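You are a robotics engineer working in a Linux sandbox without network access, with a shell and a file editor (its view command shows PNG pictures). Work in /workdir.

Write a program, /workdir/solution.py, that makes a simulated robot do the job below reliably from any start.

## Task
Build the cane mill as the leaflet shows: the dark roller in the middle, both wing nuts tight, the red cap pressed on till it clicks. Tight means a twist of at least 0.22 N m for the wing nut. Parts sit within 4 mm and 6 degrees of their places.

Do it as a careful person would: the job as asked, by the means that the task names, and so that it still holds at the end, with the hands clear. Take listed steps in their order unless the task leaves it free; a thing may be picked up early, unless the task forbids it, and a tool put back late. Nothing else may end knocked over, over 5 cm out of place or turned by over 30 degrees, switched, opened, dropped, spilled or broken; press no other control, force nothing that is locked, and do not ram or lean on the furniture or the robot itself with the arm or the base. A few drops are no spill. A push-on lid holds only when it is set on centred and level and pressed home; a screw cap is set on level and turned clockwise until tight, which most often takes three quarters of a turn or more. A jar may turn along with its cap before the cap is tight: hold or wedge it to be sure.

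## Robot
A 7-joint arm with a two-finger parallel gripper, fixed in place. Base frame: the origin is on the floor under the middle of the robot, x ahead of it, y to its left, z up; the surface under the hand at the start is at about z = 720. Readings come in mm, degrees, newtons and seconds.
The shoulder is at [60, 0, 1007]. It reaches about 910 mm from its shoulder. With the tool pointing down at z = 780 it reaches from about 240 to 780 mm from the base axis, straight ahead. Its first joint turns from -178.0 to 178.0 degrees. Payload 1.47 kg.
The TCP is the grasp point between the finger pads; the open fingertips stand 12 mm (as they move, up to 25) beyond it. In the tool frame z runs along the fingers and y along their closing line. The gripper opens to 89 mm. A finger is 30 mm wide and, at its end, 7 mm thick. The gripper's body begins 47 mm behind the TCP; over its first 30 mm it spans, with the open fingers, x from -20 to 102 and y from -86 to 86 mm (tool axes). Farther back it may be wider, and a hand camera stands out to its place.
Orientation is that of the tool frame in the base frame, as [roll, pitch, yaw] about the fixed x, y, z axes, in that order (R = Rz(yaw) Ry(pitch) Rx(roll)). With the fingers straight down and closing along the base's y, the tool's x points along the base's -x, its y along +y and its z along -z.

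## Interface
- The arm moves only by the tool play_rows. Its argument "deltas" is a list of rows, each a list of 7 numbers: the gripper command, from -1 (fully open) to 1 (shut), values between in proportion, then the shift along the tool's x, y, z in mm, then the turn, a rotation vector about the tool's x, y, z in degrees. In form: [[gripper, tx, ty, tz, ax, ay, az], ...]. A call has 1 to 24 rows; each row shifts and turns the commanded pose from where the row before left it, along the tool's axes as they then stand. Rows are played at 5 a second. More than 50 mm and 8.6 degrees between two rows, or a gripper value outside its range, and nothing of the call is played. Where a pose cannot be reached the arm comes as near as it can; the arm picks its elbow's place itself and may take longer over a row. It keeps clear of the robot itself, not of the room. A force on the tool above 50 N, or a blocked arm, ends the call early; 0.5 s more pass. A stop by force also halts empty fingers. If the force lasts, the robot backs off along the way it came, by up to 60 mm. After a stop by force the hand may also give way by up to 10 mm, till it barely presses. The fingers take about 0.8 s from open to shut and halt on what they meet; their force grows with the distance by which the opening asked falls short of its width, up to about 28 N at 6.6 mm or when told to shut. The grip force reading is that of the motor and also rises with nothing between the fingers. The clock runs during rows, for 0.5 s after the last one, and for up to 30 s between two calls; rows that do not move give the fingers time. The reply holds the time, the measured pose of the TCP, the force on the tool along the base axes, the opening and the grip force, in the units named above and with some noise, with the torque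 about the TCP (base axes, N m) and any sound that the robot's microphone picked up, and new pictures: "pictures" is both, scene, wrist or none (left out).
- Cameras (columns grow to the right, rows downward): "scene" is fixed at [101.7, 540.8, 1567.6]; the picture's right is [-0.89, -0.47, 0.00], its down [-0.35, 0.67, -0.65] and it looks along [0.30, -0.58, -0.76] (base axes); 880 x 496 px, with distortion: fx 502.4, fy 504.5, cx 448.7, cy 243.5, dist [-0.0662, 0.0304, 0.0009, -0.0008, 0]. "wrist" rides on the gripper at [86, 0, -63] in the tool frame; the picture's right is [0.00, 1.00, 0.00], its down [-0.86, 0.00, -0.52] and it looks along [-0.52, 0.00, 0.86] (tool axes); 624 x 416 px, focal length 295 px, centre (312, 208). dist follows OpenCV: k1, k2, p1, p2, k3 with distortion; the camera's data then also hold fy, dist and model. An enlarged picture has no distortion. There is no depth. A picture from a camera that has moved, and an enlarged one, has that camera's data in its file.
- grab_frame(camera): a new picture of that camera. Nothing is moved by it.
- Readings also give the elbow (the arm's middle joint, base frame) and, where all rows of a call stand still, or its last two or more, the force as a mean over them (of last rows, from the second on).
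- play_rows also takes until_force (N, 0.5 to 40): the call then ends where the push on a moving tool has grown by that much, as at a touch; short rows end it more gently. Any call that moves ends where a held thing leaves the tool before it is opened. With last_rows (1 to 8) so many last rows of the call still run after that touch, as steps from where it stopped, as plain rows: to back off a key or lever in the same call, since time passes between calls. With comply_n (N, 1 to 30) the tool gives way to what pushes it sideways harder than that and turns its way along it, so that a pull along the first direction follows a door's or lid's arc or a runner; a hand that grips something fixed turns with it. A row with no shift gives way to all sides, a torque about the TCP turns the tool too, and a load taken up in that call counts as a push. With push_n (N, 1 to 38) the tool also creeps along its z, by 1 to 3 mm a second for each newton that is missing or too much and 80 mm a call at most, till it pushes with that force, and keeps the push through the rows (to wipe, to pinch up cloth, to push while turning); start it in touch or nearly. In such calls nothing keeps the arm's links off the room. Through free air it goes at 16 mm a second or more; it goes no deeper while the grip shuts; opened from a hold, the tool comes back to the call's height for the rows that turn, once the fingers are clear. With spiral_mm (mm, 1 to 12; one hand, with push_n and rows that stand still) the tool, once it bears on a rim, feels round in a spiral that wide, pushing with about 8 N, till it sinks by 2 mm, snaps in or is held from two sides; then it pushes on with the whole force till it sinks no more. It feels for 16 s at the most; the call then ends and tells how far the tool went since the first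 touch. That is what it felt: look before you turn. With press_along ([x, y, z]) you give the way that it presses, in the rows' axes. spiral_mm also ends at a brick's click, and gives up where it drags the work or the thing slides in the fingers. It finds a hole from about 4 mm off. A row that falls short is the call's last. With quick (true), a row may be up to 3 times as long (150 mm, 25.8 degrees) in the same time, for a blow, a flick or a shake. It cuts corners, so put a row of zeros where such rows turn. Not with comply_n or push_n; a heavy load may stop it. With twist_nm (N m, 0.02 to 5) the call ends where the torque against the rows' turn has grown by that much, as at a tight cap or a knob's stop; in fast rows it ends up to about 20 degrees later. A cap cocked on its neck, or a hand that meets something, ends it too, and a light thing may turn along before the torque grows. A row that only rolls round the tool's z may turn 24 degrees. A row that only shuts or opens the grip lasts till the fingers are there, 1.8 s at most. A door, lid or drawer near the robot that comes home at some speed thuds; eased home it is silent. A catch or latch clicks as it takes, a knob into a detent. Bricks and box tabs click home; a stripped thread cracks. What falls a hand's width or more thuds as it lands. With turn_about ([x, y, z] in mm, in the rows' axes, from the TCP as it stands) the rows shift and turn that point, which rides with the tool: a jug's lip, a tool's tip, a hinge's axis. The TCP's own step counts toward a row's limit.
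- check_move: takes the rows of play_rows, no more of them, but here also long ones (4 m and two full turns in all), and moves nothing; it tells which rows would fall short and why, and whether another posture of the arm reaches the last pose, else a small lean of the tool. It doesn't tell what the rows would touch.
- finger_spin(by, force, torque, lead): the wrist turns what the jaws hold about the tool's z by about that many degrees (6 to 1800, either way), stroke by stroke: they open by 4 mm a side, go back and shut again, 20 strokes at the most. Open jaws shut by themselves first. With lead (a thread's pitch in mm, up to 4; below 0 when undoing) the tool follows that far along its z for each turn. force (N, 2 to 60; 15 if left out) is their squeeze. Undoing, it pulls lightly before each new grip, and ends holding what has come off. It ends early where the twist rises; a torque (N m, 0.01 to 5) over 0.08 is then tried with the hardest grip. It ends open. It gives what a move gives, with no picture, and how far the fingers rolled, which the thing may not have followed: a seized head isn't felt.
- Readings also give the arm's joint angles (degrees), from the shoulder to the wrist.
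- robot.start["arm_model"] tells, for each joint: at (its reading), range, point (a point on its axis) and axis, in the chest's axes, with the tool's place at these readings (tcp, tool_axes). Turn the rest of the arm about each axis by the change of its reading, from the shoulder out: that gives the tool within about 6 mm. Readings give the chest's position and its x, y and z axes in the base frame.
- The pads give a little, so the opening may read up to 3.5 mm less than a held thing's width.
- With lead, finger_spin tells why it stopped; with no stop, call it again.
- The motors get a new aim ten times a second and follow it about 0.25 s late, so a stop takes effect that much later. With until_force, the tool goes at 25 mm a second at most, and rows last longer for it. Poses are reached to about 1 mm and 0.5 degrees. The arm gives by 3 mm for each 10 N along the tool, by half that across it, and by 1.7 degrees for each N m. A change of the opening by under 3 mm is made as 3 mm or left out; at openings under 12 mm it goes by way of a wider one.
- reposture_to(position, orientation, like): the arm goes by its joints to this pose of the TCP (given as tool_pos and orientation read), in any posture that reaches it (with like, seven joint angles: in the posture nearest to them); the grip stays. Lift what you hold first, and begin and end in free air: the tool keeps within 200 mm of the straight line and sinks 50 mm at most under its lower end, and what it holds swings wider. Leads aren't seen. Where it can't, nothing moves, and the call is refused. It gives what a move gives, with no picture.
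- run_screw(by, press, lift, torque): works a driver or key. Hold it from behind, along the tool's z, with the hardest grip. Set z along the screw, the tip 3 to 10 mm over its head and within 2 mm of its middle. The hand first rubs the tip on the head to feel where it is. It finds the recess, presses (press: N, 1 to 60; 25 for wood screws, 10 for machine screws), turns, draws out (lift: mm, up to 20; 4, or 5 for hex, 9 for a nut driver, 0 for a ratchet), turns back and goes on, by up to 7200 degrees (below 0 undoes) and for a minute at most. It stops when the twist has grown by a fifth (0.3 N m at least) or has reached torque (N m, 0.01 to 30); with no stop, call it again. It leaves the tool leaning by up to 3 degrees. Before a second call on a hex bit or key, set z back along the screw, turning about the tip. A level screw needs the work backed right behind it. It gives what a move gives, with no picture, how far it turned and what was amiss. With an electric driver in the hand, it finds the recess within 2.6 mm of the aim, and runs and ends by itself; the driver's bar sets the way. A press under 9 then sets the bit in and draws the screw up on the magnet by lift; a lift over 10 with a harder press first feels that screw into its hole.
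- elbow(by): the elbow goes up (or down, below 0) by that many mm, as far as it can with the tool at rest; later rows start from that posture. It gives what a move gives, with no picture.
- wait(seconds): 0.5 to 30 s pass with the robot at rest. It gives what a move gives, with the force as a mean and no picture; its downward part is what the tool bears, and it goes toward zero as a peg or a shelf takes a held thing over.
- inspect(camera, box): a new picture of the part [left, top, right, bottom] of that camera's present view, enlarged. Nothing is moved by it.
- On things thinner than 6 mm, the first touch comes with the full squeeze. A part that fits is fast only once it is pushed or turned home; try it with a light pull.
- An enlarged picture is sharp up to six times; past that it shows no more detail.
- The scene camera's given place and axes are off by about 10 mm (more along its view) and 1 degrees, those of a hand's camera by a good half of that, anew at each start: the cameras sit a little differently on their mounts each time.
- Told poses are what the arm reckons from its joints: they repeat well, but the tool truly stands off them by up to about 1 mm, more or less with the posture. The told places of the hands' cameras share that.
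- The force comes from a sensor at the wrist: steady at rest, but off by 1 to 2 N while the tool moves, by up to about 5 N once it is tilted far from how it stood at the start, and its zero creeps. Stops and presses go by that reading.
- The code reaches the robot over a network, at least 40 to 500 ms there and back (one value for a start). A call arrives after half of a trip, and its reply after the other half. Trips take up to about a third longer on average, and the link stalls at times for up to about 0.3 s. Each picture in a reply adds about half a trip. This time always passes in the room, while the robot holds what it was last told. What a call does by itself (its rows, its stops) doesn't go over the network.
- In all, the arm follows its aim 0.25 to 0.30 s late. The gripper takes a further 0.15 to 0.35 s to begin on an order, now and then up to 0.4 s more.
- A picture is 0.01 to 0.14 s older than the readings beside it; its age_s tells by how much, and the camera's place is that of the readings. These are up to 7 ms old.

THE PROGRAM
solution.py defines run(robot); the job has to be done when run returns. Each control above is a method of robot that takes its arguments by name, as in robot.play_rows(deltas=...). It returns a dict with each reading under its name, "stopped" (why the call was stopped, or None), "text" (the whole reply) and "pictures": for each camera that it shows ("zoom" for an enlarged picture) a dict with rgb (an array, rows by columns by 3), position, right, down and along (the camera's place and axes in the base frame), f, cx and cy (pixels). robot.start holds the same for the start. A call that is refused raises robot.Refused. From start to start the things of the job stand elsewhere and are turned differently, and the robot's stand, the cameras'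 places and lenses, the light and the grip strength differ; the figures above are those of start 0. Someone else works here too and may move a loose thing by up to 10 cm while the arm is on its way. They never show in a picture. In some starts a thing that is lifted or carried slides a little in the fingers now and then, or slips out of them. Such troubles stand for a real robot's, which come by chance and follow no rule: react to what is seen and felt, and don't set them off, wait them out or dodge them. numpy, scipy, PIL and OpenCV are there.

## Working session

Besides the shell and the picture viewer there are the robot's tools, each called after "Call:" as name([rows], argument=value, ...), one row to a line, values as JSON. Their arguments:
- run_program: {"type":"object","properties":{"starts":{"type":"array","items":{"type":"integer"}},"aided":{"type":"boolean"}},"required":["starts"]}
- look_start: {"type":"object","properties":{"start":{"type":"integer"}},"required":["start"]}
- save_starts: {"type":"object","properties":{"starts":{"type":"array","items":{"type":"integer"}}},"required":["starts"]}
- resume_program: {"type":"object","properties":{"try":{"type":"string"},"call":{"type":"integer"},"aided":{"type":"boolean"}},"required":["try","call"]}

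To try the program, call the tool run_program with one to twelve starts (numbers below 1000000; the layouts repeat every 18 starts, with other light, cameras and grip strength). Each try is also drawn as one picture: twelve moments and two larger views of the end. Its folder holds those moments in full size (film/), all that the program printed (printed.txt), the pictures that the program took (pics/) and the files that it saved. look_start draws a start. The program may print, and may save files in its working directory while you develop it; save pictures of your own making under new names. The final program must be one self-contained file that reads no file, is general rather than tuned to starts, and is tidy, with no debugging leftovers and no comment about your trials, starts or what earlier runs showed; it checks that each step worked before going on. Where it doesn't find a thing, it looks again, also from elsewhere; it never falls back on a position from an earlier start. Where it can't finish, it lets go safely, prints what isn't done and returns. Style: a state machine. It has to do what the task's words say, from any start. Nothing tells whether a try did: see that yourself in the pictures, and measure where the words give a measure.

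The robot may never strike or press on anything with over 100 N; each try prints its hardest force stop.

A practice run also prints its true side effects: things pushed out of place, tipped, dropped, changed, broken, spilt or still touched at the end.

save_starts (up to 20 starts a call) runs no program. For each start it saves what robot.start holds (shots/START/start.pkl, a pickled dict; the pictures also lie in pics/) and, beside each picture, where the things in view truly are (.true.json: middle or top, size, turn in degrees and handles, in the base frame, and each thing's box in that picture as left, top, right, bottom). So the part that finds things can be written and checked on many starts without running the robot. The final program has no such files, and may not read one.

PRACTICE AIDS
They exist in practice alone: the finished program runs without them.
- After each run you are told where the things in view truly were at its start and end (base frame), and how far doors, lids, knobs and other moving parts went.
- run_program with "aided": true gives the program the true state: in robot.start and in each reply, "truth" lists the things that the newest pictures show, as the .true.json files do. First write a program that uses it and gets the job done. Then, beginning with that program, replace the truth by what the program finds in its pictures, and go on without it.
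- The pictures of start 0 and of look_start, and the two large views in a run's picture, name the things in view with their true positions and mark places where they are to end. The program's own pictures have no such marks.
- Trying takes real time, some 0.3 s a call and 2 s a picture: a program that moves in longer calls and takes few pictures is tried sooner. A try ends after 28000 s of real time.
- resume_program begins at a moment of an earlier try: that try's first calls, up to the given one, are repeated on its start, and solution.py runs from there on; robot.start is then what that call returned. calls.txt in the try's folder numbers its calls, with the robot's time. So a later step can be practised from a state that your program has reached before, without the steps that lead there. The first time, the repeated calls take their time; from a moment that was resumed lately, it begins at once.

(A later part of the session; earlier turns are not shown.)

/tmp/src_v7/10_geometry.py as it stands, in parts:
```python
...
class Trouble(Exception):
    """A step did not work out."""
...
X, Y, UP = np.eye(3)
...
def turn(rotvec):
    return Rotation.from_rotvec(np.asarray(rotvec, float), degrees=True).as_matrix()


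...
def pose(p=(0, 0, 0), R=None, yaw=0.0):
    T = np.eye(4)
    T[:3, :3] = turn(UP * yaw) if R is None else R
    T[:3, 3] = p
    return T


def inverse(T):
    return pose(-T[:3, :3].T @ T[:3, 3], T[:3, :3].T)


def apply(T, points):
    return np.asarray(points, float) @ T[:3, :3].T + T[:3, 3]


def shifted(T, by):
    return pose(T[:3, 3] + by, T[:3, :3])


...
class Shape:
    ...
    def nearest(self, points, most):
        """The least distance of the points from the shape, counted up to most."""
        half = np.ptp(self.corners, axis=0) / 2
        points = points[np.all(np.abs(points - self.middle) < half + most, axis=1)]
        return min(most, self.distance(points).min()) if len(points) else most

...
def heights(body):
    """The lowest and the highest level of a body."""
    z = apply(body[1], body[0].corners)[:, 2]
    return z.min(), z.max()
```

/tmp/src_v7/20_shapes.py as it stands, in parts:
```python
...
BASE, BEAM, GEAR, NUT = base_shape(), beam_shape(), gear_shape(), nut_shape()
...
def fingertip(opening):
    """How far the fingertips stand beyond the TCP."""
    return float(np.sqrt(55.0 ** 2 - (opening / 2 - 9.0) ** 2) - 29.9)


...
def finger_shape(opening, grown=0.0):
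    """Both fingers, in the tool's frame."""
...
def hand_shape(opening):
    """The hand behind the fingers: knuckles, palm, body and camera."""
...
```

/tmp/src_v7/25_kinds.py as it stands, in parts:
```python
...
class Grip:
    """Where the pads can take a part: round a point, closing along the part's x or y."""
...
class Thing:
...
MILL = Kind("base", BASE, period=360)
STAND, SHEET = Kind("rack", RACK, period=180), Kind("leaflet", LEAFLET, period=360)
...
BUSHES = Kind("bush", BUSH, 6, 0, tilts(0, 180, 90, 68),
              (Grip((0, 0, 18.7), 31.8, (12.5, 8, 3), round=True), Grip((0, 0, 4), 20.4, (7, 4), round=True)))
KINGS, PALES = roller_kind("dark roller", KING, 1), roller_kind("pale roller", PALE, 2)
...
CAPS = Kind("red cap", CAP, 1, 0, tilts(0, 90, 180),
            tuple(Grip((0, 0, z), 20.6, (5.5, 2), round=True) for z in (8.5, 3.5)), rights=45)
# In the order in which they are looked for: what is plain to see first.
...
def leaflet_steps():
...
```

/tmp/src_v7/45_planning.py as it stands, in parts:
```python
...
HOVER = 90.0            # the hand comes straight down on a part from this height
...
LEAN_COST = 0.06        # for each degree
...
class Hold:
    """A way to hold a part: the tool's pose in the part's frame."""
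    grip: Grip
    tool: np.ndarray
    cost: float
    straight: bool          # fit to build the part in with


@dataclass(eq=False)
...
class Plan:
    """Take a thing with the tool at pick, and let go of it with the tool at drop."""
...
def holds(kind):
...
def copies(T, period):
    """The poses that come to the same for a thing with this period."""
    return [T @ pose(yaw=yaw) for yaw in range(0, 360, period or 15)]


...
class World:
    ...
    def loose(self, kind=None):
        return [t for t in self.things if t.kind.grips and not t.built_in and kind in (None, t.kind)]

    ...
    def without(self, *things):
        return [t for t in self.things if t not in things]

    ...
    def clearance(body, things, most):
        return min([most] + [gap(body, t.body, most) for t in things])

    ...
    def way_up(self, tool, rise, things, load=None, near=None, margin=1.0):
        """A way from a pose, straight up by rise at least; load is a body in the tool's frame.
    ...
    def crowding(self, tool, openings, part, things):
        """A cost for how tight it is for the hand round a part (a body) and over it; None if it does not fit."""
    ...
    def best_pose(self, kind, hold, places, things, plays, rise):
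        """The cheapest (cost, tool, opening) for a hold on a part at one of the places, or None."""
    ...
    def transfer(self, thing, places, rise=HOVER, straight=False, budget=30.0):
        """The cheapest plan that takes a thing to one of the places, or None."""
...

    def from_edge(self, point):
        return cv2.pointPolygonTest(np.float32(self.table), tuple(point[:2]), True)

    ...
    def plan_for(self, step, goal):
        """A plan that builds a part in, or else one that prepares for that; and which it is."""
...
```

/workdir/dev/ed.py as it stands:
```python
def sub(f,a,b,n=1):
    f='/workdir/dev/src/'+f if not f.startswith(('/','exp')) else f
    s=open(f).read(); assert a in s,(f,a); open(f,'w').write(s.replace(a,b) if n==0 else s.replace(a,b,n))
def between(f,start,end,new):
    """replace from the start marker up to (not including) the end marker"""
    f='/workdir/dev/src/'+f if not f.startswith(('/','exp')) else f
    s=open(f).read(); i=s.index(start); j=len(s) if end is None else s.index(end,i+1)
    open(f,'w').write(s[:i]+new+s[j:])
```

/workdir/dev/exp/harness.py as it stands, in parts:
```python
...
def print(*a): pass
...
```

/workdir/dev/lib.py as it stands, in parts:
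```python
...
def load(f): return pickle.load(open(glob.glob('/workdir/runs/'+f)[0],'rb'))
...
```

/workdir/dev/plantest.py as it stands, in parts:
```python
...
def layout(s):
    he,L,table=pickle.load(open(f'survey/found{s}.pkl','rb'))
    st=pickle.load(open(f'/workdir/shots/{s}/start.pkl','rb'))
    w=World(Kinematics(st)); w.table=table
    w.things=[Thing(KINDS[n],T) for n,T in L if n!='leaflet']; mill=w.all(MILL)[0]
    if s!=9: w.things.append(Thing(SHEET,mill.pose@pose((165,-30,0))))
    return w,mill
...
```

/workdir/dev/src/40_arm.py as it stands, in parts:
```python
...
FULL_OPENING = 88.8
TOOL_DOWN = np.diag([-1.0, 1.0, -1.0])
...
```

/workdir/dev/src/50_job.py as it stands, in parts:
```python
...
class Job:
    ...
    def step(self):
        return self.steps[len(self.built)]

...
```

```bash
cd /workdir/dev; sed -n 75,261p src/10_geometry.py; sed -n 1,60p src/25_kinds.py; cat /tmp/dbg.py
```

```text
def sphere(count):
    """Directions spread evenly over the sphere."""
    z, a = np.linspace(-1, 1, 2 * count + 1)[1::2], np.arange(count) * np.pi * (3 - np.sqrt(5))
    return np.c_[np.sqrt(1 - z * z) * np.cos(a), np.sqrt(1 - z * z) * np.sin(a), z]


def circle(r, x=0.0, y=0.0, sides=32):
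    a = np.arange(sides) * 2 * np.pi / sides
    return np.c_[x + r * np.cos(a), y + r * np.sin(a)]


def rect(x0, x1, y0, y1):
    (x0, x1), (y0, y1) = sorted((x0, x1)), sorted((y0, y1))
    return np.array([[x0, y0], [x1, y0], [x1, y1], [x0, y1]], float)


def square(side):
    return rect(-side / 2, side / 2, -side / 2, side / 2)


def side_normals(outline):
    d = unit(np.roll(outline, -1, 0) - outline)
    return np.c_[d[:, 1], -d[:, 0], np.zeros(len(d))]


class Solid:
    """A convex, anticlockwise outline drawn out along z, with or without a through hole."""

    def __init__(self, outline, z0, z1, paint, hole=None, frame=np.eye(4)):
        self.outline, self.z0, self.z1 = np.asarray(outline, float), z0, z1
        self.paint, self.hole, self.frame = paint, hole, frame
        self.corners = apply(frame, [(*p, z) for z in (z0, z1) for p in self.outline])
        self.faces = self._planes(self.outline, [(0, 0, 1, z1), (0, 0, -1, -z0)])
        self.hole_faces = None if hole is None else self._planes(hole, [])

    def _planes(self, outline, ends):
        n = side_normals(outline)
        planes = np.array([*np.c_[n, np.sum(n[:, :2] * outline, 1)], *ends])
        n = planes[:, :3] @ self.frame[:3, :3].T
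        return n, planes[:, 3] + n @ self.frame[:3, 3]

    def edges(self, spacing):
        """Samples on the edges: rows of point, direction, both faces' normals, sharpness."""
        rows = []
        for outline, sign in ((self.outline, 1), (self.hole, -1)):
            if outline is None:
                continue
            normals, sharp = sign * side_normals(outline), len(outline) < 12
            for i, (a, b) in enumerate(zip(outline, np.roll(outline, -1, 0))):
                lines = [((*a, self.z1), (*b, self.z1), UP, True),
                         ((*a, self.z0), (*b, self.z0), -UP, True)]
                if sign > 0:
                    lines.append(((*a, self.z0), (*a, self.z1), normals[i - 1], sharp))
                for start, end, other, is_sharp in lines:
                    run = np.subtract(end, start)
                    count = max(1, int(round(np.linalg.norm(run) / spacing)))
                    for t in (np.arange(count) + 0.5) / count:
                        rows.append([*(start + t * run), *unit(run), *normals[i], *other, is_sharp])
        rows = np.array(rows, float)
        for k in range(0, 12, 3):
            rows[:, k:k + 3] = rows[:, k:k + 3] @ self.frame[:3, :3].T
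        rows[:, :3] += self.frame[:3, 3]
        return rows

    def blocks(self, points, eye):
        """Which of the points this solid hides from the eye."""
        rays = unit(eye - points)

        def span(normals, offsets):
            rate = rays @ normals.T
            rate[np.abs(rate) < 1e-9] = 1e-9
            t = (offsets - points @ normals.T) / rate
            return np.where(rate < 0, t, -1e9).max(1), np.where(rate > 0, t, 1e9).min(1)

        enter, leave = span(*self.faces)
        enter = np.maximum(enter, 0.0)
        leave = np.minimum(leave, np.linalg.norm(eye - points, axis=1))
        through = leave - enter
        if self.hole is not None:
            h0, h1 = span(*self.hole_faces)
            through -= np.maximum(0.0, np.minimum(leave, h1) - np.maximum(enter, h0))
        return through > 0.8

    def distance(self, points):
        """Distance of the points from the solid with its hole filled; below 0 inside."""
        d = points @ self.faces[0].T - self.faces[1]
        side, end = d[:, :-2].max(1), d[:, -2:].max(1)
        return np.where((side > 0) & (end > 0), np.hypot(side, end), np.maximum(side, end))


def box(x0, x1, y0, y1, z0, z1, paint):
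    return Solid(rect(x0, x1, y0, y1), z0, z1, paint)


def disc(r, z0, z1, paint, bore=None, x=0.0, y=0.0):
    return Solid(circle(r, x, y), z0, z1, paint, None if bore is None else circle(bore, x, y))


class Shape:
    """A rigid thing made of solids."""

    def __init__(self, solids, spacing=2.0):
        self.solids, self.spacing = solids, spacing
        self.corners = np.vstack([s.corners for s in solids])
        self.middle = (self.corners.min(0) + self.corners.max(0)) / 2
        self.radius = float(np.linalg.norm(self.corners - self.middle, axis=1).max())

    def edges(self):
        """The solids' edge samples, less those that lie in a joint between two solids."""
        rows = np.vstack([s.edges(self.spacing) for s in self.solids])
        p, n1, n2 = rows[:, :3], rows[:, 6:9], rows[:, 9:12]
        free = [self.distance(p + 0.3 * (a * n1 + b * n2), holes=True) > 0
                for a, b in ((1, 1), (1, -1), (-1, 1))]
        seam = free[0] & (free[1] != free[2]) | ~free[0] & ~free[1] & ~free[2]
        return rows[~seam | (rows[:, 12] == 0) & free[0]]

    def samples(self):
        """Points a few mm apart on the edges."""
        points = self.edges[:, :3]
        return points[np.unique(np.round(points / 3.5), axis=0, return_index=True)[1]]

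    def filling(self):
        """Some points inside."""
        points = np.random.default_rng(0).uniform(self.corners.min(0), self.corners.max(0), (2000, 3))
        return points[self.distance(points, holes=True) < 0][:100]

    def nearest(self, points, most):
        """The least distance of the points from the shape, counted up to most."""
        half = np.ptp(self.corners, axis=0) / 2
        points = points[np.all(np.abs(points - self.middle) < half + most, axis=1)]
        return min(most, self.distance(points).min()) if len(points) else most

    def distance(self, points, holes=False):
        nearest = np.full(len(points), 1e9)
        for s in self.solids:
            d = s.distance(points)
            if holes and s.hole is not None:
                d = np.maximum(d, -(points @ s.hole_faces[0].T - s.hole_faces[1]).max(1))
            nearest = np.minimum(nearest, d)
        return nearest

    def hides(self, points, eye):
        rays = unit(eye - points)
        near = np.linalg.norm(np.cross(self.middle - points, rays), axis=1) < self.radius
        hidden = np.zeros(len(points), bool)
        for s in self.solids:
            todo = np.flatnonzero(near & ~hidden)
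            if not len(todo):
                break
            hidden[todo] = s.blocks(points[todo], eye)
        return hidden

    def seen_edges(self, eye):
        """Indices of the edge samples that show from the eye (in the shape's own frame)."""
        e = self.edges
        rays = eye - e[:, :3]
        a, b = np.sum(rays * e[:, 6:9], 1) > 0, np.sum(rays * e[:, 9:12], 1) > 0
        index = np.flatnonzero(np.where(e[:, 12] > 0, a | b, a != b))
        lifted = e[index, :3] + 0.1 * (e[index, 6:9] + e[index, 9:12])
        return index[~self.hides(lifted, eye)]

    def sketches(self):
        """Directions to look from, and for each a few of the edge samples that show from there."""
        directions = sphere(300)
        seen = [self.seen_edges(self.middle + 400 * d) for d in directions]
        return cKDTree(directions), self.edges[[s[np.linspace(0, len(s) - 1, 70).astype(int)] for s in seen], :6]


def gap(a, b, most):
    """The distance between two bodies, each a (shape, pose), counted up to most."""
    (first, second), T = (a[0], b[0]), inverse(b[1]) @ a[1]
    if np.linalg.norm(apply(T, first.middle) - second.middle) > first.radius + second.radius + most:
        return most
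    return min(second.nearest(apply(T, first.samples), most),
               first.nearest(apply(inverse(T), second.samples), most))


def heights(body):
    """The lowest and the highest level of a body."""
    z = apply(body[1], body[0].corners)[:, 2]
    return z.min(), z.max()


@dataclass(frozen=True)
class Grip:
    """Where the pads can take a part: round a point, closing along the part's x or y."""
    at: tuple
    width: float
    bites: tuple            # how far the fingertips may reach past that point, best first
    across: tuple = (0, 1, 0)
    round: bool = False     # whether they may close along any other level line, too
    lifts: bool = True      # else the part would swing out of them, and may only be slid


@dataclass(frozen=True, eq=False)
class Kind:
    name: str
    shape: Shape
    count: int = 1
    period: int = 0         # the turn about its z after which it is the same; 0 if it is round
    rests: tuple = (np.eye(3),)     # how it may lie on the table; the usual way first
    grips: tuple = ()       # the first is the one to build it in with
    rights: float = 0.0     # a tilt from which it falls upright when it is let go
    reversible: bool = False        # whether it is the same upside down

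    @property
    def paint(self):
        return self.shape.solids[0].paint


@dataclass(eq=False)
class Thing:
    kind: Kind
    pose: np.ndarray
    built_in: bool = False

    @property
    def body(self):
        return self.kind.shape, self.pose

    @property
    def middle(self):
        return apply(self.pose, self.kind.shape.middle)

    @property
    def tilt(self):
        return angle_between(self.pose[:3, 2], UP)

    def settled(self):
        """Its pose on the table, if that is much like its pose; else its pose."""
        error = min((self.tilt - angle_between(R[:, 2], UP) for R in self.kind.rests), key=abs)
        R = turn(unit(np.cross(self.pose[:3, 2], UP)) * error) @ self.pose[:3, :3]
        T = resting(self.kind.shape, R, *self.middle[:2])
        return T if abs(error) < 8 and abs(apply(T, self.kind.shape.middle)[2] - self.middle[2]) < 3 else self.pose


def tilts(*angles, roll=0.0):
    return tuple(turn(X * angle) @ turn(UP * roll) for angle in angles)


def roller_kind(name, shape, count):
    return Kind(name, shape, count, 90, tilts(0, 90, 75, 60, 45),
                (Grip((0, 0, 122), 9.6, (13,)), Grip((0, 0, 60), 48, (12, 7), round=True)))
import sys; sys.argv=['x']; __name__='x'
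exec(open('/workdir/dev/plantest.py').read())
import collections
def last_snap(run):
    return snap_before(run,99999)
def why(w,t,straight=False):
    C=collections.Counter(); oth=w.without(t); src=np.array(copies(t.pose,t.kind.period))
    for h in holds(t.kind):
        if straight and not h.straight: continue
        L=leans(h,src)
        for P,l in zip(src,L):
            if not np.isfinite(l): continue
            tool=P@h.tool; g=t.kind.grips.index(h.grip)
            if not w.kinematics.solve([tool])[2][0]: C['reach']+=1; continue
            op=(h.grip.width,min(h.grip.width+8,88.8))
            if w.crowding(tool,op,(t.kind.shape,P),oth) is None:
                hit=[o.kind.name for o in oth if w.crowding(tool,op,(t.kind.shape,P),[o]) is None] if w.crowding(tool,op,(t.kind.shape,P),[]) is not None else ['self']
                C[f'crowd g{g} {sorted(set(hit))}']+=1; continue
            if w.posture([tool],None,1.0) is None: C[f'posture g{g}']+=1; continue
            if not w.way_up(tool,90,oth,(t.kind.shape,inverse(h.tool))): C[f'way g{g} L{l:.0f}']+=1; continue
            C[f'ok g{g} L{l:.0f}']+=1
    print(t.kind.name,t.middle,dict(C))
def play(d,upto=99,verb=False):
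    w=world_of(d); mill=w.all(MILL)[0]; out=''
    for step in leaflet_steps()[len(d['built']):upto]:
        o,n,p=do_step(w,mill,step)
        if verb or not p or p.cost>6 or n>(step.kind is NUTS): out+=f'  {step.name}:{o}\n'
    return out
```

```bash
cd /workdir/dev; cat plantest.py | head -60; cat lib.py | head -30; python -c "import mujoco" ; python -c "import pybullet"
```

```text
exec(open('/workdir/dev/lib.py').read())
np.set_printoptions(precision=0)
def lean(T): return angle_between(T[:3,2],-UP)
def desc(p):
    h=p.hold; return f'g{p.thing.kind.grips.index(h.grip)} hc{h.cost:.1f} c{p.cost:.1f} L{lean(p.pick):.0f}/{lean(p.drop):.0f}'
def layout(s):
    he,L,table=pickle.load(open(f'survey/found{s}.pkl','rb'))
    st=pickle.load(open(f'/workdir/shots/{s}/start.pkl','rb'))
    w=World(Kinematics(st)); w.table=table
    w.things=[Thing(KINDS[n],T) for n,T in L if n!='leaflet']; mill=w.all(MILL)[0]
    if s!=9: w.things.append(Thing(SHEET,mill.pose@pose((165,-30,0))))
    return w,mill
def settle(p):
    T=p.drop@inverse(p.hold.tool); k=p.thing.kind; t=angle_between(T[:3,2],UP); m=apply(T,k.shape.middle)
    if 1<t<k.rights+1:
        R=turn(unit(np.cross(T[:3,2],UP))*t)@T[:3,:3]; return resting(k.shape,R,*m[:2])
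    if k is NUTS and abs(t-90)<1: return resting(k.shape,T[:3,:3]@turn(UP*(19 if abs(T[2,0])<.1 else 0)),*m[:2])
    return T
def do_step(w,mill,step):
    goal=mill.pose@step.place; out=''; t1=time.time()
    for n in range(5):
        try: p,b=w.plan_for(step,goal)
        except Trouble: out+=f' NO PLAN {[(t.middle,round(t.tilt)) for t in w.loose(step.kind)]}'; p=None; break
        if b: out+=f' build {desc(p)}'; break
        T=p.drop@inverse(p.hold.tool); out+=f' {p.thing.middle[:2]}@{p.thing.tilt:.0f}>{angle_between(T[:3,2],UP):.0f} {desc(p)};'; p.thing.pose=settle(p)
    else: out+=' LOOP'
    t=p.thing if p else (w.loose(step.kind)+[Thing(step.kind,goal)])[0]; t.pose=goal if not p or not b else shifted(p.drop@inverse(p.hold.tool),-UP*step.release); t.built_in=True
    return out+f' {time.time()-t1:.0f}s',n,p
def one(s):
    w,mill=layout(s); out=f'== {s}\n'; t0=time.time()
    for step in leaflet_steps():
        o,n,p=do_step(w,mill,step)
        if VERB or not p or p.cost>6 or n>(step.kind is NUTS) or step.kind is NUTS and s<3: out+=f'  {step.name}:{o}\n'
    return out[:-1]+f'  t={time.time()-t0:.0f}\n'
if __name__=='__main__':
    S=[int(a) for a in sys.argv[1:]]; VERB=len(S)<2
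    import multiprocessing as mp
    with mp.Pool(2) as p:
        for o in p.imap(one,S): print(o,end='',flush=True)
import sys; sys.path.insert(0,'/workdir/dev')
import tk,pickle,json,time,glob,os; G=tk.load(50); globals().update(G)
np.set_printoptions(precision=1,suppress=True,linewidth=170)
KINDS={k.name:k for k in (MILL,SHEET,*LOOSE_KINDS)}
def unpack(L,he):
    out=[]
    for d in L:
        C=d['tool']@NOMINAL_HAND_EYE
        out.append(View(dict(rgb=cv2.imdecode(d['rgb'],1),f=d['f'],cx=d['centre'][0]+.5,cy=d['centre'][1]+.5,position=C[:3,3],right=C[:3,0],down=C[:3,1],along=C[:3,2]),he,d['opening']))
    return out
def world_of(d):
    w=World(Kinematics(d['start'])); w.things=[Thing(KINDS[n],T,b) for n,T,b in d['things']]; w.table=d['table']; return w
def load(f): return pickle.load(open(glob.glob('/workdir/runs/'+f)[0],'rb'))
def pic_view(run,call,he,opening):
    d=glob.glob(f'/workdir/runs/{run}*')[0]
    call-=sum(1 for l in open(d+'/log.txt') if 'REFUSED' in l and int(l.split()[0])<call)
    calls=[int(l.split()[0]) for l in open(d+'/calls.txt') if l.split() and l.split()[0].isdigit() and l.split()[3] in('inspect','grab_frame')]
    files=sorted((f for f in glob.glob(d+'/pics/*.png') if int(os.path.basename(f).split('_')[0])>0),key=lambda f:int(os.path.basename(f).split('_')[0]))
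    assert len(calls)==len(files),(len(calls),len(files))
    f=files[calls.index(call)]; j=json.load(open(f[:-3]+'json')); j['rgb']=cv2.imread(f)[...,::-1].copy()
    return View(j,he,opening)
def snap_before(run,call):
    d=glob.glob(f'/workdir/runs/{run}*')[0]
    n=max(n for n in (int(os.path.basename(f)[5:-4]) for f in glob.glob(d+'/snap_*.pkl')) if n<=call)
    return pickle.load(open(f'{d}/snap_{n}.pkl','rb'))
def fake_job(d):
    j=Job.__new__(Job); j.world=world_of(d); j.mill=j.world.all(MILL)[0]; j.hue=d['hue']; j.steps=leaflet_steps(); j.built=[j.world.things[i] for i in d['built']]; return j
def draw(view,shape,T,others=(),name='/tmp/o.jpg'):
    im=view.rgb.copy(); p,_=view.outline(shape,T,others,most=3000)
    for u in view.project(apply(T,p)): cv2.circle(im,(int(u[0]*16),int(u[1]*16)),9,(0,255,0),-1,cv2.LINE_AA,4)Traceback (most recent call last):
  File "<string>", line 1, in <module>
    import pybullet
ModuleNotFoundError: No module named 'pybullet'
```

```bash
cd /workdir/dev; python -c "import mujoco; print(mujoco.__version__)"
```

```text
3.10.0
```

```bash
cd /workdir/dev; cat > droptest.py <<'E'
# offline: my own shapes dropped over the half-built mill; resting poses -> drops.pkl
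import sys; sys.argv=['x']; __name__='x'
exec(open('/workdir/dev/plantest.py').read())
import mujoco
def model(static,shape):
    A=[];B=[]
    def geoms(sh,T):
        g=''
        for s in sh.solids:
            n=f'm{len(A)}'; c=s.corners if len(s.outline)<20 else s.corners[::2]
            A.append(f'<mesh name="{n}" vertex="{" ".join(f"{v/1000:.5f}" for v in apply(T,c).ravel())}"/>'); g+=f'<geom type="mesh" mesh="{n}"/>'
        return g
    W=''.join(geoms(*b) for b in static); P=geoms(shape,pose())
    return mujoco.MjModel.from_xml_string(f'<mujoco><option timestep="0.001" cone="elliptic"/><default><geom friction="0.5 0.002 0.0002" condim="6" solref="0.005 1" density="3000"/></default><asset>{"".join(A)}</asset><worldbody><geom type="plane" size="2 2 1"/>{W}<body><freejoint/>{P}</body></worldbody></mujoco>')
steps=leaflet_steps(); rng=np.random.default_rng(0); out=[]
for i,st in enumerate(steps):
    m=model([(BASE,pose())]+[(s.kind.shape,s.place) for s in steps[:i]],st.kind.shape); res=[]
    for k in range(24):
        d=mujoco.MjData(m); sg=3 if k%2 else 30
        T=shifted(st.place,(*rng.normal(0,sg,2),st.entries[0]+rng.uniform(20,170))); T[2,3]=max(T[2,3],200*(k%2==0))
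        R=turn(rng.normal(0,4,3))@turn(UP*rng.uniform(0,360)*(st.kind.period==0))@T[:3,:3]
        d.qpos[:3]=T[:3,3]/1000; d.qpos[3:]=Rotation.from_matrix(R).as_quat()[[3,0,1,2]]; d.qvel[3:]=rng.normal(0,1.5,3)
        mujoco.mj_step(m,d,2500)
        res.append(pose(d.qpos[:3]*1000,Rotation.from_quat(d.qpos[[4,5,6,3]]).as_matrix()))
    out.append(res); on=[heights((st.kind.shape,T))[0]>2 for T in res]
    print(st.name,'on the mill',sum(on),end='; ',flush=True)
pickle.dump(out,open('drops.pkl','wb'))
E
time python droptest.py
cat > droptest2.py <<'E'
import sys; ARGS=sys.argv[1:]; sys.argv=['x']; __name__='x'
exec(open('/workdir/dev/plantest.py').read())
D=pickle.load(open('drops.pkl','rb')); steps=leaflet_steps()
def world_at(i,s):
    w,mill=layout(s); w.things=[t for t in w.things if t.kind in (MILL,SHEET)]+[Thing(x.kind,mill.pose@x.place,True) for x in steps[:i]]
    return w,mill
def one(i):
    st=steps[i]; bad=[]; t0=time.time()
    for k,T in enumerate(D[i]):
        w,mill=world_at(i,(0,1,4,5)[k%4]); t=Thing(st.kind,mill.pose@T); w.things.append(t)
        if np.linalg.norm(T[:2,3])>260: continue
        if np.linalg.norm((T-st.place)[:2,3])<4 and t.tilt<8: continue
        try: p,b=w.plan_for(st,mill.pose@st.place)
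        except Trouble: bad.append(f'{k}:{apply(T,st.kind.shape.middle)}@{t.tilt:.0f}'.replace('.',''))
    return f'{i} {st.name} {len(bad)} {time.time()-t0:.0f}s '+' '.join(' '.join(b.split()) for b in bad[:7])
if ARGS:
    import multiprocessing as mp
    one.__module__='__main__'
    with mp.Pool(2) as p:
        for o in p.imap(one,[int(a) for a in ARGS]): print(o,flush=True)
E
timeout 560 python droptest2.py 0 1 3 7 10 12 13 15 19
```

```text
strainer on the mill 16; middle lower bush on the mill 23; left lower bush on the mill 24; right lower bush on the mill 24; middle roller on the mill 6; left roller on the mill 3; right roller on the mill 5; left pillar on the mill 2; right pillar on the mill 1; head beam on the mill 3; middle upper bush on the mill 7; left upper bush on the mill 9; right upper bush on the mill 4; left wing nut on the mill 8; right wing nut on the mill 6; middle gear on the mill 1; left gear on the mill 3; right gear on the mill 3; crank on the mill 3; red cap on the mill 8; 0 strainer 14 50s 0:[20 25 43]@148 2:[-109 132 2]@90 3:[-82 -8 34]@90 4:[-87 57 8]@71 5:[-25 -8 41]@90 6:[-103 -93 2]@90 9:[-72 -57 10]@115
1 middle lower bush 13 317s 0:[-28 -72 39]@69 1:[29 47 44]@104 2:[ 21 -28 40]@73 4:[-34 -55 41]@48 5:[-25 23 39]@69 7:[-25 25 37]@180 8:[ 24 -21 41]@84
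3 right lower bush 6 233s 8:[-23 -27 38]@6 10:[ 21 -24 39]@69 16:[-24 -70 40]@74 18:[ 23 -72 40]@75 19:[-28 -20 45]@131 20:[ 34 -36 39]@68
7 left pillar 5 44s 2:[102 -22 12]@90 5:[152 80 12]@90 6:[32 87 38]@90 7:[224 26 12]@90 15:[-34 65 47]@75
Still running in the background as job /tmp/bash_jobs.1000/bbb6007f12e6 (pid 30789).
real	0m22.810s
user	0m22.657s
sys	0m0.193s
```

```bash
kill -- -$(cat /tmp/bash_jobs.1000/bbb6007f12e6/pid); cd /workdir/dev; cat > droptest3.py <<'E'
import sys; ARGS=sys.argv[1:]; sys.argv=['x']; __name__='x'
exec(open('/workdir/dev/plantest.py').read())
D=pickle.load(open('drops.pkl','rb')); steps=leaflet_steps()
def world_at(i,s):
    w,mill=layout(s); w.things=[t for t in w.things if t.kind in (MILL,SHEET)]+[Thing(x.kind,mill.pose@x.place,True) for x in steps[:i]]
    return w,mill
def takes(w,t,play=4):
    src=np.array(copies(t.pose,t.kind.period)); oth=w.without(t)
    for h in sorted(holds(t.kind),key=lambda h:h.cost):
        if h.grip.lifts and w.best_pose(t.kind,h,src,oth,(play,),HOVER): return h
def one(i):
    st=steps[i]; bad=[]; t0=time.time(); n=0; used=[]
    for k,T in enumerate(D[i]):
        w,mill=world_at(i,(0,1,4,5)[k%4]); t=Thing(st.kind,mill.pose@T); w.things.append(t)
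        if abs(T[0,3])>130 or abs(T[1,3])>200: continue
        if np.linalg.norm((T-st.place)[:2,3])<4 and t.tilt<8: continue
        n+=1; h=takes(w,t)
        if h: used.append(t.kind.grips.index(h.grip))
        else: bad.append(f'{k}:{apply(T,st.kind.shape.middle)}@{t.tilt:.0f}'.replace('.',''))
    return f'{i} {st.name} {len(bad)}/{n} {time.time()-t0:.0f}s g{np.bincount(used)} '+' '.join(' '.join(b.split()) for b in bad[:7])
if ARGS:
    import multiprocessing as mp
    one.__module__='__main__'
    with mp.Pool(2) as p:
        for o in p.imap(one,[int(a) for a in ARGS]): print(o,flush=True)
E
python - <<'E'
from ed import *
sub('25_kinds.py','''              (Grip((0, 0, 18.7), 31.8, (12.5, 8, 3), round=True), Grip((0, 0, 4), 20.4, (7, 4), round=True)))''',
'''              (Grip((0, 0, 18.7), 31.8, (12.5, 8, 3), round=True), Grip((0, 0, 4), 20.4, (7, 4), round=True),
               Grip((0, 0, 11.5), 23, (4, -3), (0, 0, 1)), Grip((0, -13, 18.7), 8.6, (2,), (0, 0, 1))))''')
sub('25_kinds.py','''            tuple(Grip((0, 0, z), 20.6, (5.5, 2), round=True) for z in (8.5, 3.5)), rights=45)''',
'''            (*(Grip((0, 0, z), 20.6, (5.5, 2), round=True) for z in (8.5, 3.5)),
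             Grip((0, 0, 6.2), 12.5, (3, -3), (0, 0, 1))), rights=45)''')
E
timeout 570 python droptest3.py 1 3 10 12 13 14 19 7
```

```text
1 middle lower bush 3/22 220s g[4 7 0 8] 5:[-25 23 39]@69 19:[-24 26 37]@180 21:[-28 27 44]@143
3 right lower bush 2/20 148s g[8 4 0 6] 8:[-23 -27 38]@6 19:[-28 -20 45]@131
10 middle upper bush 6/11 139s g[2 2 0 1] 0:[-27 -87 43]@152 1:[30 25 39]@69 2:[-28 -25 41]@33 17:[-21 -84 37]@180 18:[-29 22 55]@103 22:[-32 -23 59]@48
12 right upper bush 4/11 68s g[4 3] 0:[-24 -86 39]@69 4:[ 22 -79 40]@18 11:[-31 -32 58]@93 16:[79 50 13]@69
13 left wing nut 9/20 30s g[0 5 0 0 6] 0:[20 81 35]@90 2:[76 59 11]@138 4:[ 75 105 10]@86 9:[-32 99 41]@58 16:[-34 110 42]@60 17:[28 56 38]@166 19:[-30 27 41]@46
14 right wing nut 12/20 24s g[2 4 0 0 2] 0:[ 17 -167 9]@90 4:[ -5 -165 8]@121 5:[ -79 -137 9]@90 9:[ 99 -60 9]@90 10:[ -28 -107 43]@65 13:[ 62 -174 9]@90 14:[ 85 -19 9]@90
19 red cap 8/13 186s g[4 1] 1:[ 4 85 141]@90 4:[ 19 -76 36]@90 8:[31 40 36]@90 12:[-21 31 32]@180 13:[-16 25 36]@90 14:[-10 -23 158]@180 15:[75 16 6]@0
7 left pillar 2/8 19s g[6] 6:[32 87 38]@90 15:[-34 65 47]@75bash: kill: (-30789) - No such process
```

```bash
cd /workdir/dev; cp /tmp/src_v7/25_kinds.py src/25_kinds.py; python - <<'E'
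from ed import *
sub('45_planning.py','''    straight: bool          # fit to build the part in with
''','''    straight: bool          # fit to build the part in with
    rough: bool = False     # the part may turn anyhow as the fingers shut
''')
sub('45_planning.py','''    def from_edge(self, point):''','''    def grab(self, thing):
        """A plan that takes a thing out of a tight place by whatever stands out of it, or None."""
        shape, others, tries = thing.kind.shape, self.without(thing), []
        points, chance = apply(thing.pose, shape.samples) - thing.middle, np.random.default_rng(len(self.failed_holds))
        for yaw, lean, cant in itertools.product(range(0, 360, 15), (0, 15, -15, 30, -30, 45, -45, 58, -58), (0, 15, -15)):
            R = turn(UP * yaw) @ turn((cant, lean, 0)) @ TOOL_DOWN
            x, y, z = (points @ R).T
            for side, bite in itertools.product((0, 6, -6, 11, -11), (6, 2, -2, -6)):
                span = y[(np.abs(x - side) < 15) & (z < bite)]
                if len(span) > 10 and z.min() < bite - 4 and np.ptp(span) < FULL_OPENING - 6:
                    width = float(np.ceil(np.ptp(span)))
                    at = thing.middle + R @ (side, (span.min() + span.max()) / 2, bite - fingertip(width))
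                    cost = (LEAN_COST * abs(lean) + 0.1 * abs(cant) + 0.1 * abs(side) - 0.25 * bite + 0.03 * width
                            + 0.3 * (np.ptp(y[np.abs(x - side) < 15]) - width) + chance.uniform(0, 1))
                    tries.append((cost, width, pose(at, R)))
        for cost, width, tool in sorted(tries, key=lambda t: t[0]):
            grip = Grip(tuple(shape.middle), width, ())
            hold = Hold(grip, inverse(thing.pose) @ tool, cost, False, True)
            if (self.crowding(tool, (width, width + 5), thing.body, others) is not None
                    and self.way_up(tool, HOVER, others, (shape, inverse(hold.tool)))):
                return Plan(thing, hold, tool, width + 5, tool, cost)
        return None

    def from_edge(self, point):''')
E
python - <<'E'
s=open('/workdir/dev/droptest3.py').read()
s=s.replace("n+=1; h=takes(w,t)\n        if h: used.append(t.kind.grips.index(h.grip))","n+=1; h=w.grab(t)\n        if h: used.append(round(h.cost))").replace("g{np.bincount(used)}","c{used}")
open('/workdir/dev/droptest4.py','w').write(s)
E
timeout 570 python droptest4.py 1 10 13 19
```

```text
1 middle lower bush 0/22 202s c[3, 1, 3, 2, 3, 3, 1, 7, 3, 2, -1, 5, 3, 5, 3, 3, 0, 7, 3, 2, 3, 4] 
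10 middle upper bush 5/11 468s c[8, -1, 0, 0, 1, 0] 1:[30 25 39]@69 2:[-28 -25 41]@33 17:[-21 -84 37]@180 18:[-29 22 55]@103 22:[-32 -23 59]@48
13 left wing nut 3/20 295s c[0, 1, -1, 1, -1, -1, 5, 0, -1, -1, 0, 3, 0, 4, 1, 0, -1] 0:[20 81 35]@90 17:[28 56 38]@166 19:[-30 27 41]@46
```

```bash
cd /workdir/dev; python - <<'E'
from ed import *
between('45_planning.py','    def grab(self, thing):','    def from_edge(','''    def grabs(self, thing):
        """(cost, width, tool pose) for all the ways to shut the fingers on what stands out of a thing."""
        points = apply(thing.pose, thing.kind.shape.samples) - thing.middle
        chance = np.random.default_rng(len(self.failed_holds))      # another choice after each failure
        for yaw, lean, cant in itertools.product(range(0, 360, 15), range(-60, 61, 15), (0, 15, -15)):
            R = turn(UP * yaw) @ turn((cant, lean, 0)) @ TOOL_DOWN
            x, y, z = (points @ R).T
            for side, bite in itertools.product((0, 6, -6, 11, -11), (6, 2, -2, -6)):
                span = y[(np.abs(x - side) < 15) & (z < bite)]
                if len(span) > 10 and z.min() < bite - 4 and np.ptp(span) < FULL_OPENING - 6:
                    width = float(np.ceil(np.ptp(span)))
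                    at = thing.middle + R @ (side, (span.min() + span.max()) / 2, bite - fingertip(width))
                    yield (LEAN_COST * abs(lean) + 0.1 * (abs(cant) + abs(side)) - 0.25 * bite + 0.03 * width
                           + 0.3 * (np.ptp(y) - width) + chance.uniform(0, 1)), width, pose(at, R)

    def grab(self, thing):
        """A plan that takes a thing out of a tight place anyhow, or None."""
        shape, others = thing.kind.shape, self.without(thing)
        obstacles = np.vstack([apply(t.pose, t.kind.shape.samples) for t in others])
        obstacles = obstacles[np.linalg.norm(obstacles - thing.middle, axis=1) < 220]
        for cost, width, tool in sorted(self.grabs(thing), key=lambda grab: grab[0]):
            hold = Hold(Grip(tuple(shape.middle), width, ()), inverse(thing.pose) @ tool, cost, False, True)
            near = apply(inverse(tool), obstacles)
            if (finger_shape(width + 5).nearest(near, 1) > 0.8 and hand_shape(width + 5).nearest(near, 4) > 3
                    and self.crowding(tool, (width, width + 5), thing.body, others) is not None
                    and self.way_up(tool, HOVER, others, (shape, inverse(hold.tool)))):
                return Plan(thing, hold, tool, width + 5, tool, cost)
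        return None

''')
between('45_planning.py','        neighbours = [t for t','\n\n',"""        neighbours = [t for t in self.loose() if t not in parts and self.clearance(t.body, parts, 60) < 60]
        trapped = self.trapped(Thing(step.kind, goal, True))
        for group, last_resort in ((trapped, trapped), (parts, ()), (neighbours, parts)):
            for part in (t for t in group if t in parts):
                best = self.transfer(part, places, step.entries[0] + 15, True, best.cost if best else 12) or best
            if best:
                return best, True
            for stage in itertools.zip_longest(*map(self.stages, group)):
                for part, spots in zip(group, stage):
                    best = spots and self.transfer(part, spots, budget=best.cost if best else 30) or best
                if best:
                    return best, False
            best = next(filter(None, itertools.chain(map(self.slide, group), map(self.grab, last_resort))), None)
            if best:
                return best, False
        raise Trouble(f"the {step.kind.name} cannot be taken")""")
E
tail -25 src/45_planning.py; timeout 570 python droptest4.py 0 10 14 19 7 15 18 9
```

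```text
        return [t for t in self.loose() if gap(t.body, newcomer.body, 200) < 200
                and (self.clearance(t.body, mill, 2) < 2 or not self.can_take(t.kind, t.pose, mill))]

    def plan_for(self, step, goal):
        """A plan that builds a part in, or else one that prepares for that; and which it is."""
        self.picks, parts, best = {}, self.loose(step.kind), None
        places = copies(shifted(goal, UP * step.release), 0 if step.kind is NUTS else step.kind.period)
        neighbours = [t for t in self.loose() if t not in parts and self.clearance(t.body, parts, 60) < 60]
        trapped = self.trapped(Thing(step.kind, goal, True))
        for group, last_resort in ((trapped, trapped), (parts, ()), (neighbours, parts)):
            for part in (t for t in group if t in parts):
                best = self.transfer(part, places, step.entries[0] + 15, True, best.cost if best else 12) or best
            if best:
                return best, True
            for stage in itertools.zip_longest(*map(self.stages, group)):
                for part, spots in zip(group, stage):
                    best = spots and self.transfer(part, spots, budget=best.cost if best else 30) or best
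                if best:
                    return best, False
            best = next(filter(None, itertools.chain(map(self.slide, group), map(self.grab, last_resort))), None)
            if best:
                return best, False
        raise Trouble(f"the {step.kind.name} cannot be taken")


0 strainer 6/23 39s c[4, -1, 0, 2, 2, 5, 3, 4, 3, 1, 1, 2, 0, 2, 4, 1, 1] 2:[-109 132 2]@90 6:[-103 -93 2]@90 9:[-72 -57 10]@115 18:[-125 -18 2]@90 19:[-123 -20 2]@90 22:[-98 -13 2]@90
10 middle upper bush 5/11 71s c[8, -1, -1, -1, 1, 1] 1:[30 25 39]@69 2:[-28 -25 41]@33 17:[-21 -84 37]@180 18:[-29 22 55]@103 22:[-32 -23 59]@48
14 right wing nut 3/20 69s c[0, -1, 2, 0, 1, 0, 0, 2, 0, 3, -1, 0, 0, 0, 0, -1, 0] 16:[ 29 -83 39]@9 17:[-32 -61 34]@121 23:[-23 -83 37]@82
19 red cap 5/13 103s c[5, 0, 0, 4, 1, 0, 0, 0] 4:[ 19 -76 36]@90 8:[31 40 36]@90 12:[-21 31 32]@180 13:[-16 25 36]@90 22:[29 1 32]@180
7 left pillar 1/8 20s c[0, -1, 0, 5, -1, 1, 1] 6:[32 87 38]@90
15 middle gear 0/3 3s c[1, 0, 1] 
18 crank 0/5 5s c[8, 10, 9, 1, 10] 
9 head beam 2/14 27s c[2, 6, 2, 3, 6, 2, 2, 5, 4, 9, 4, 4] 0:[75 44 21]@90 18:[-31 -17 49]@90
```

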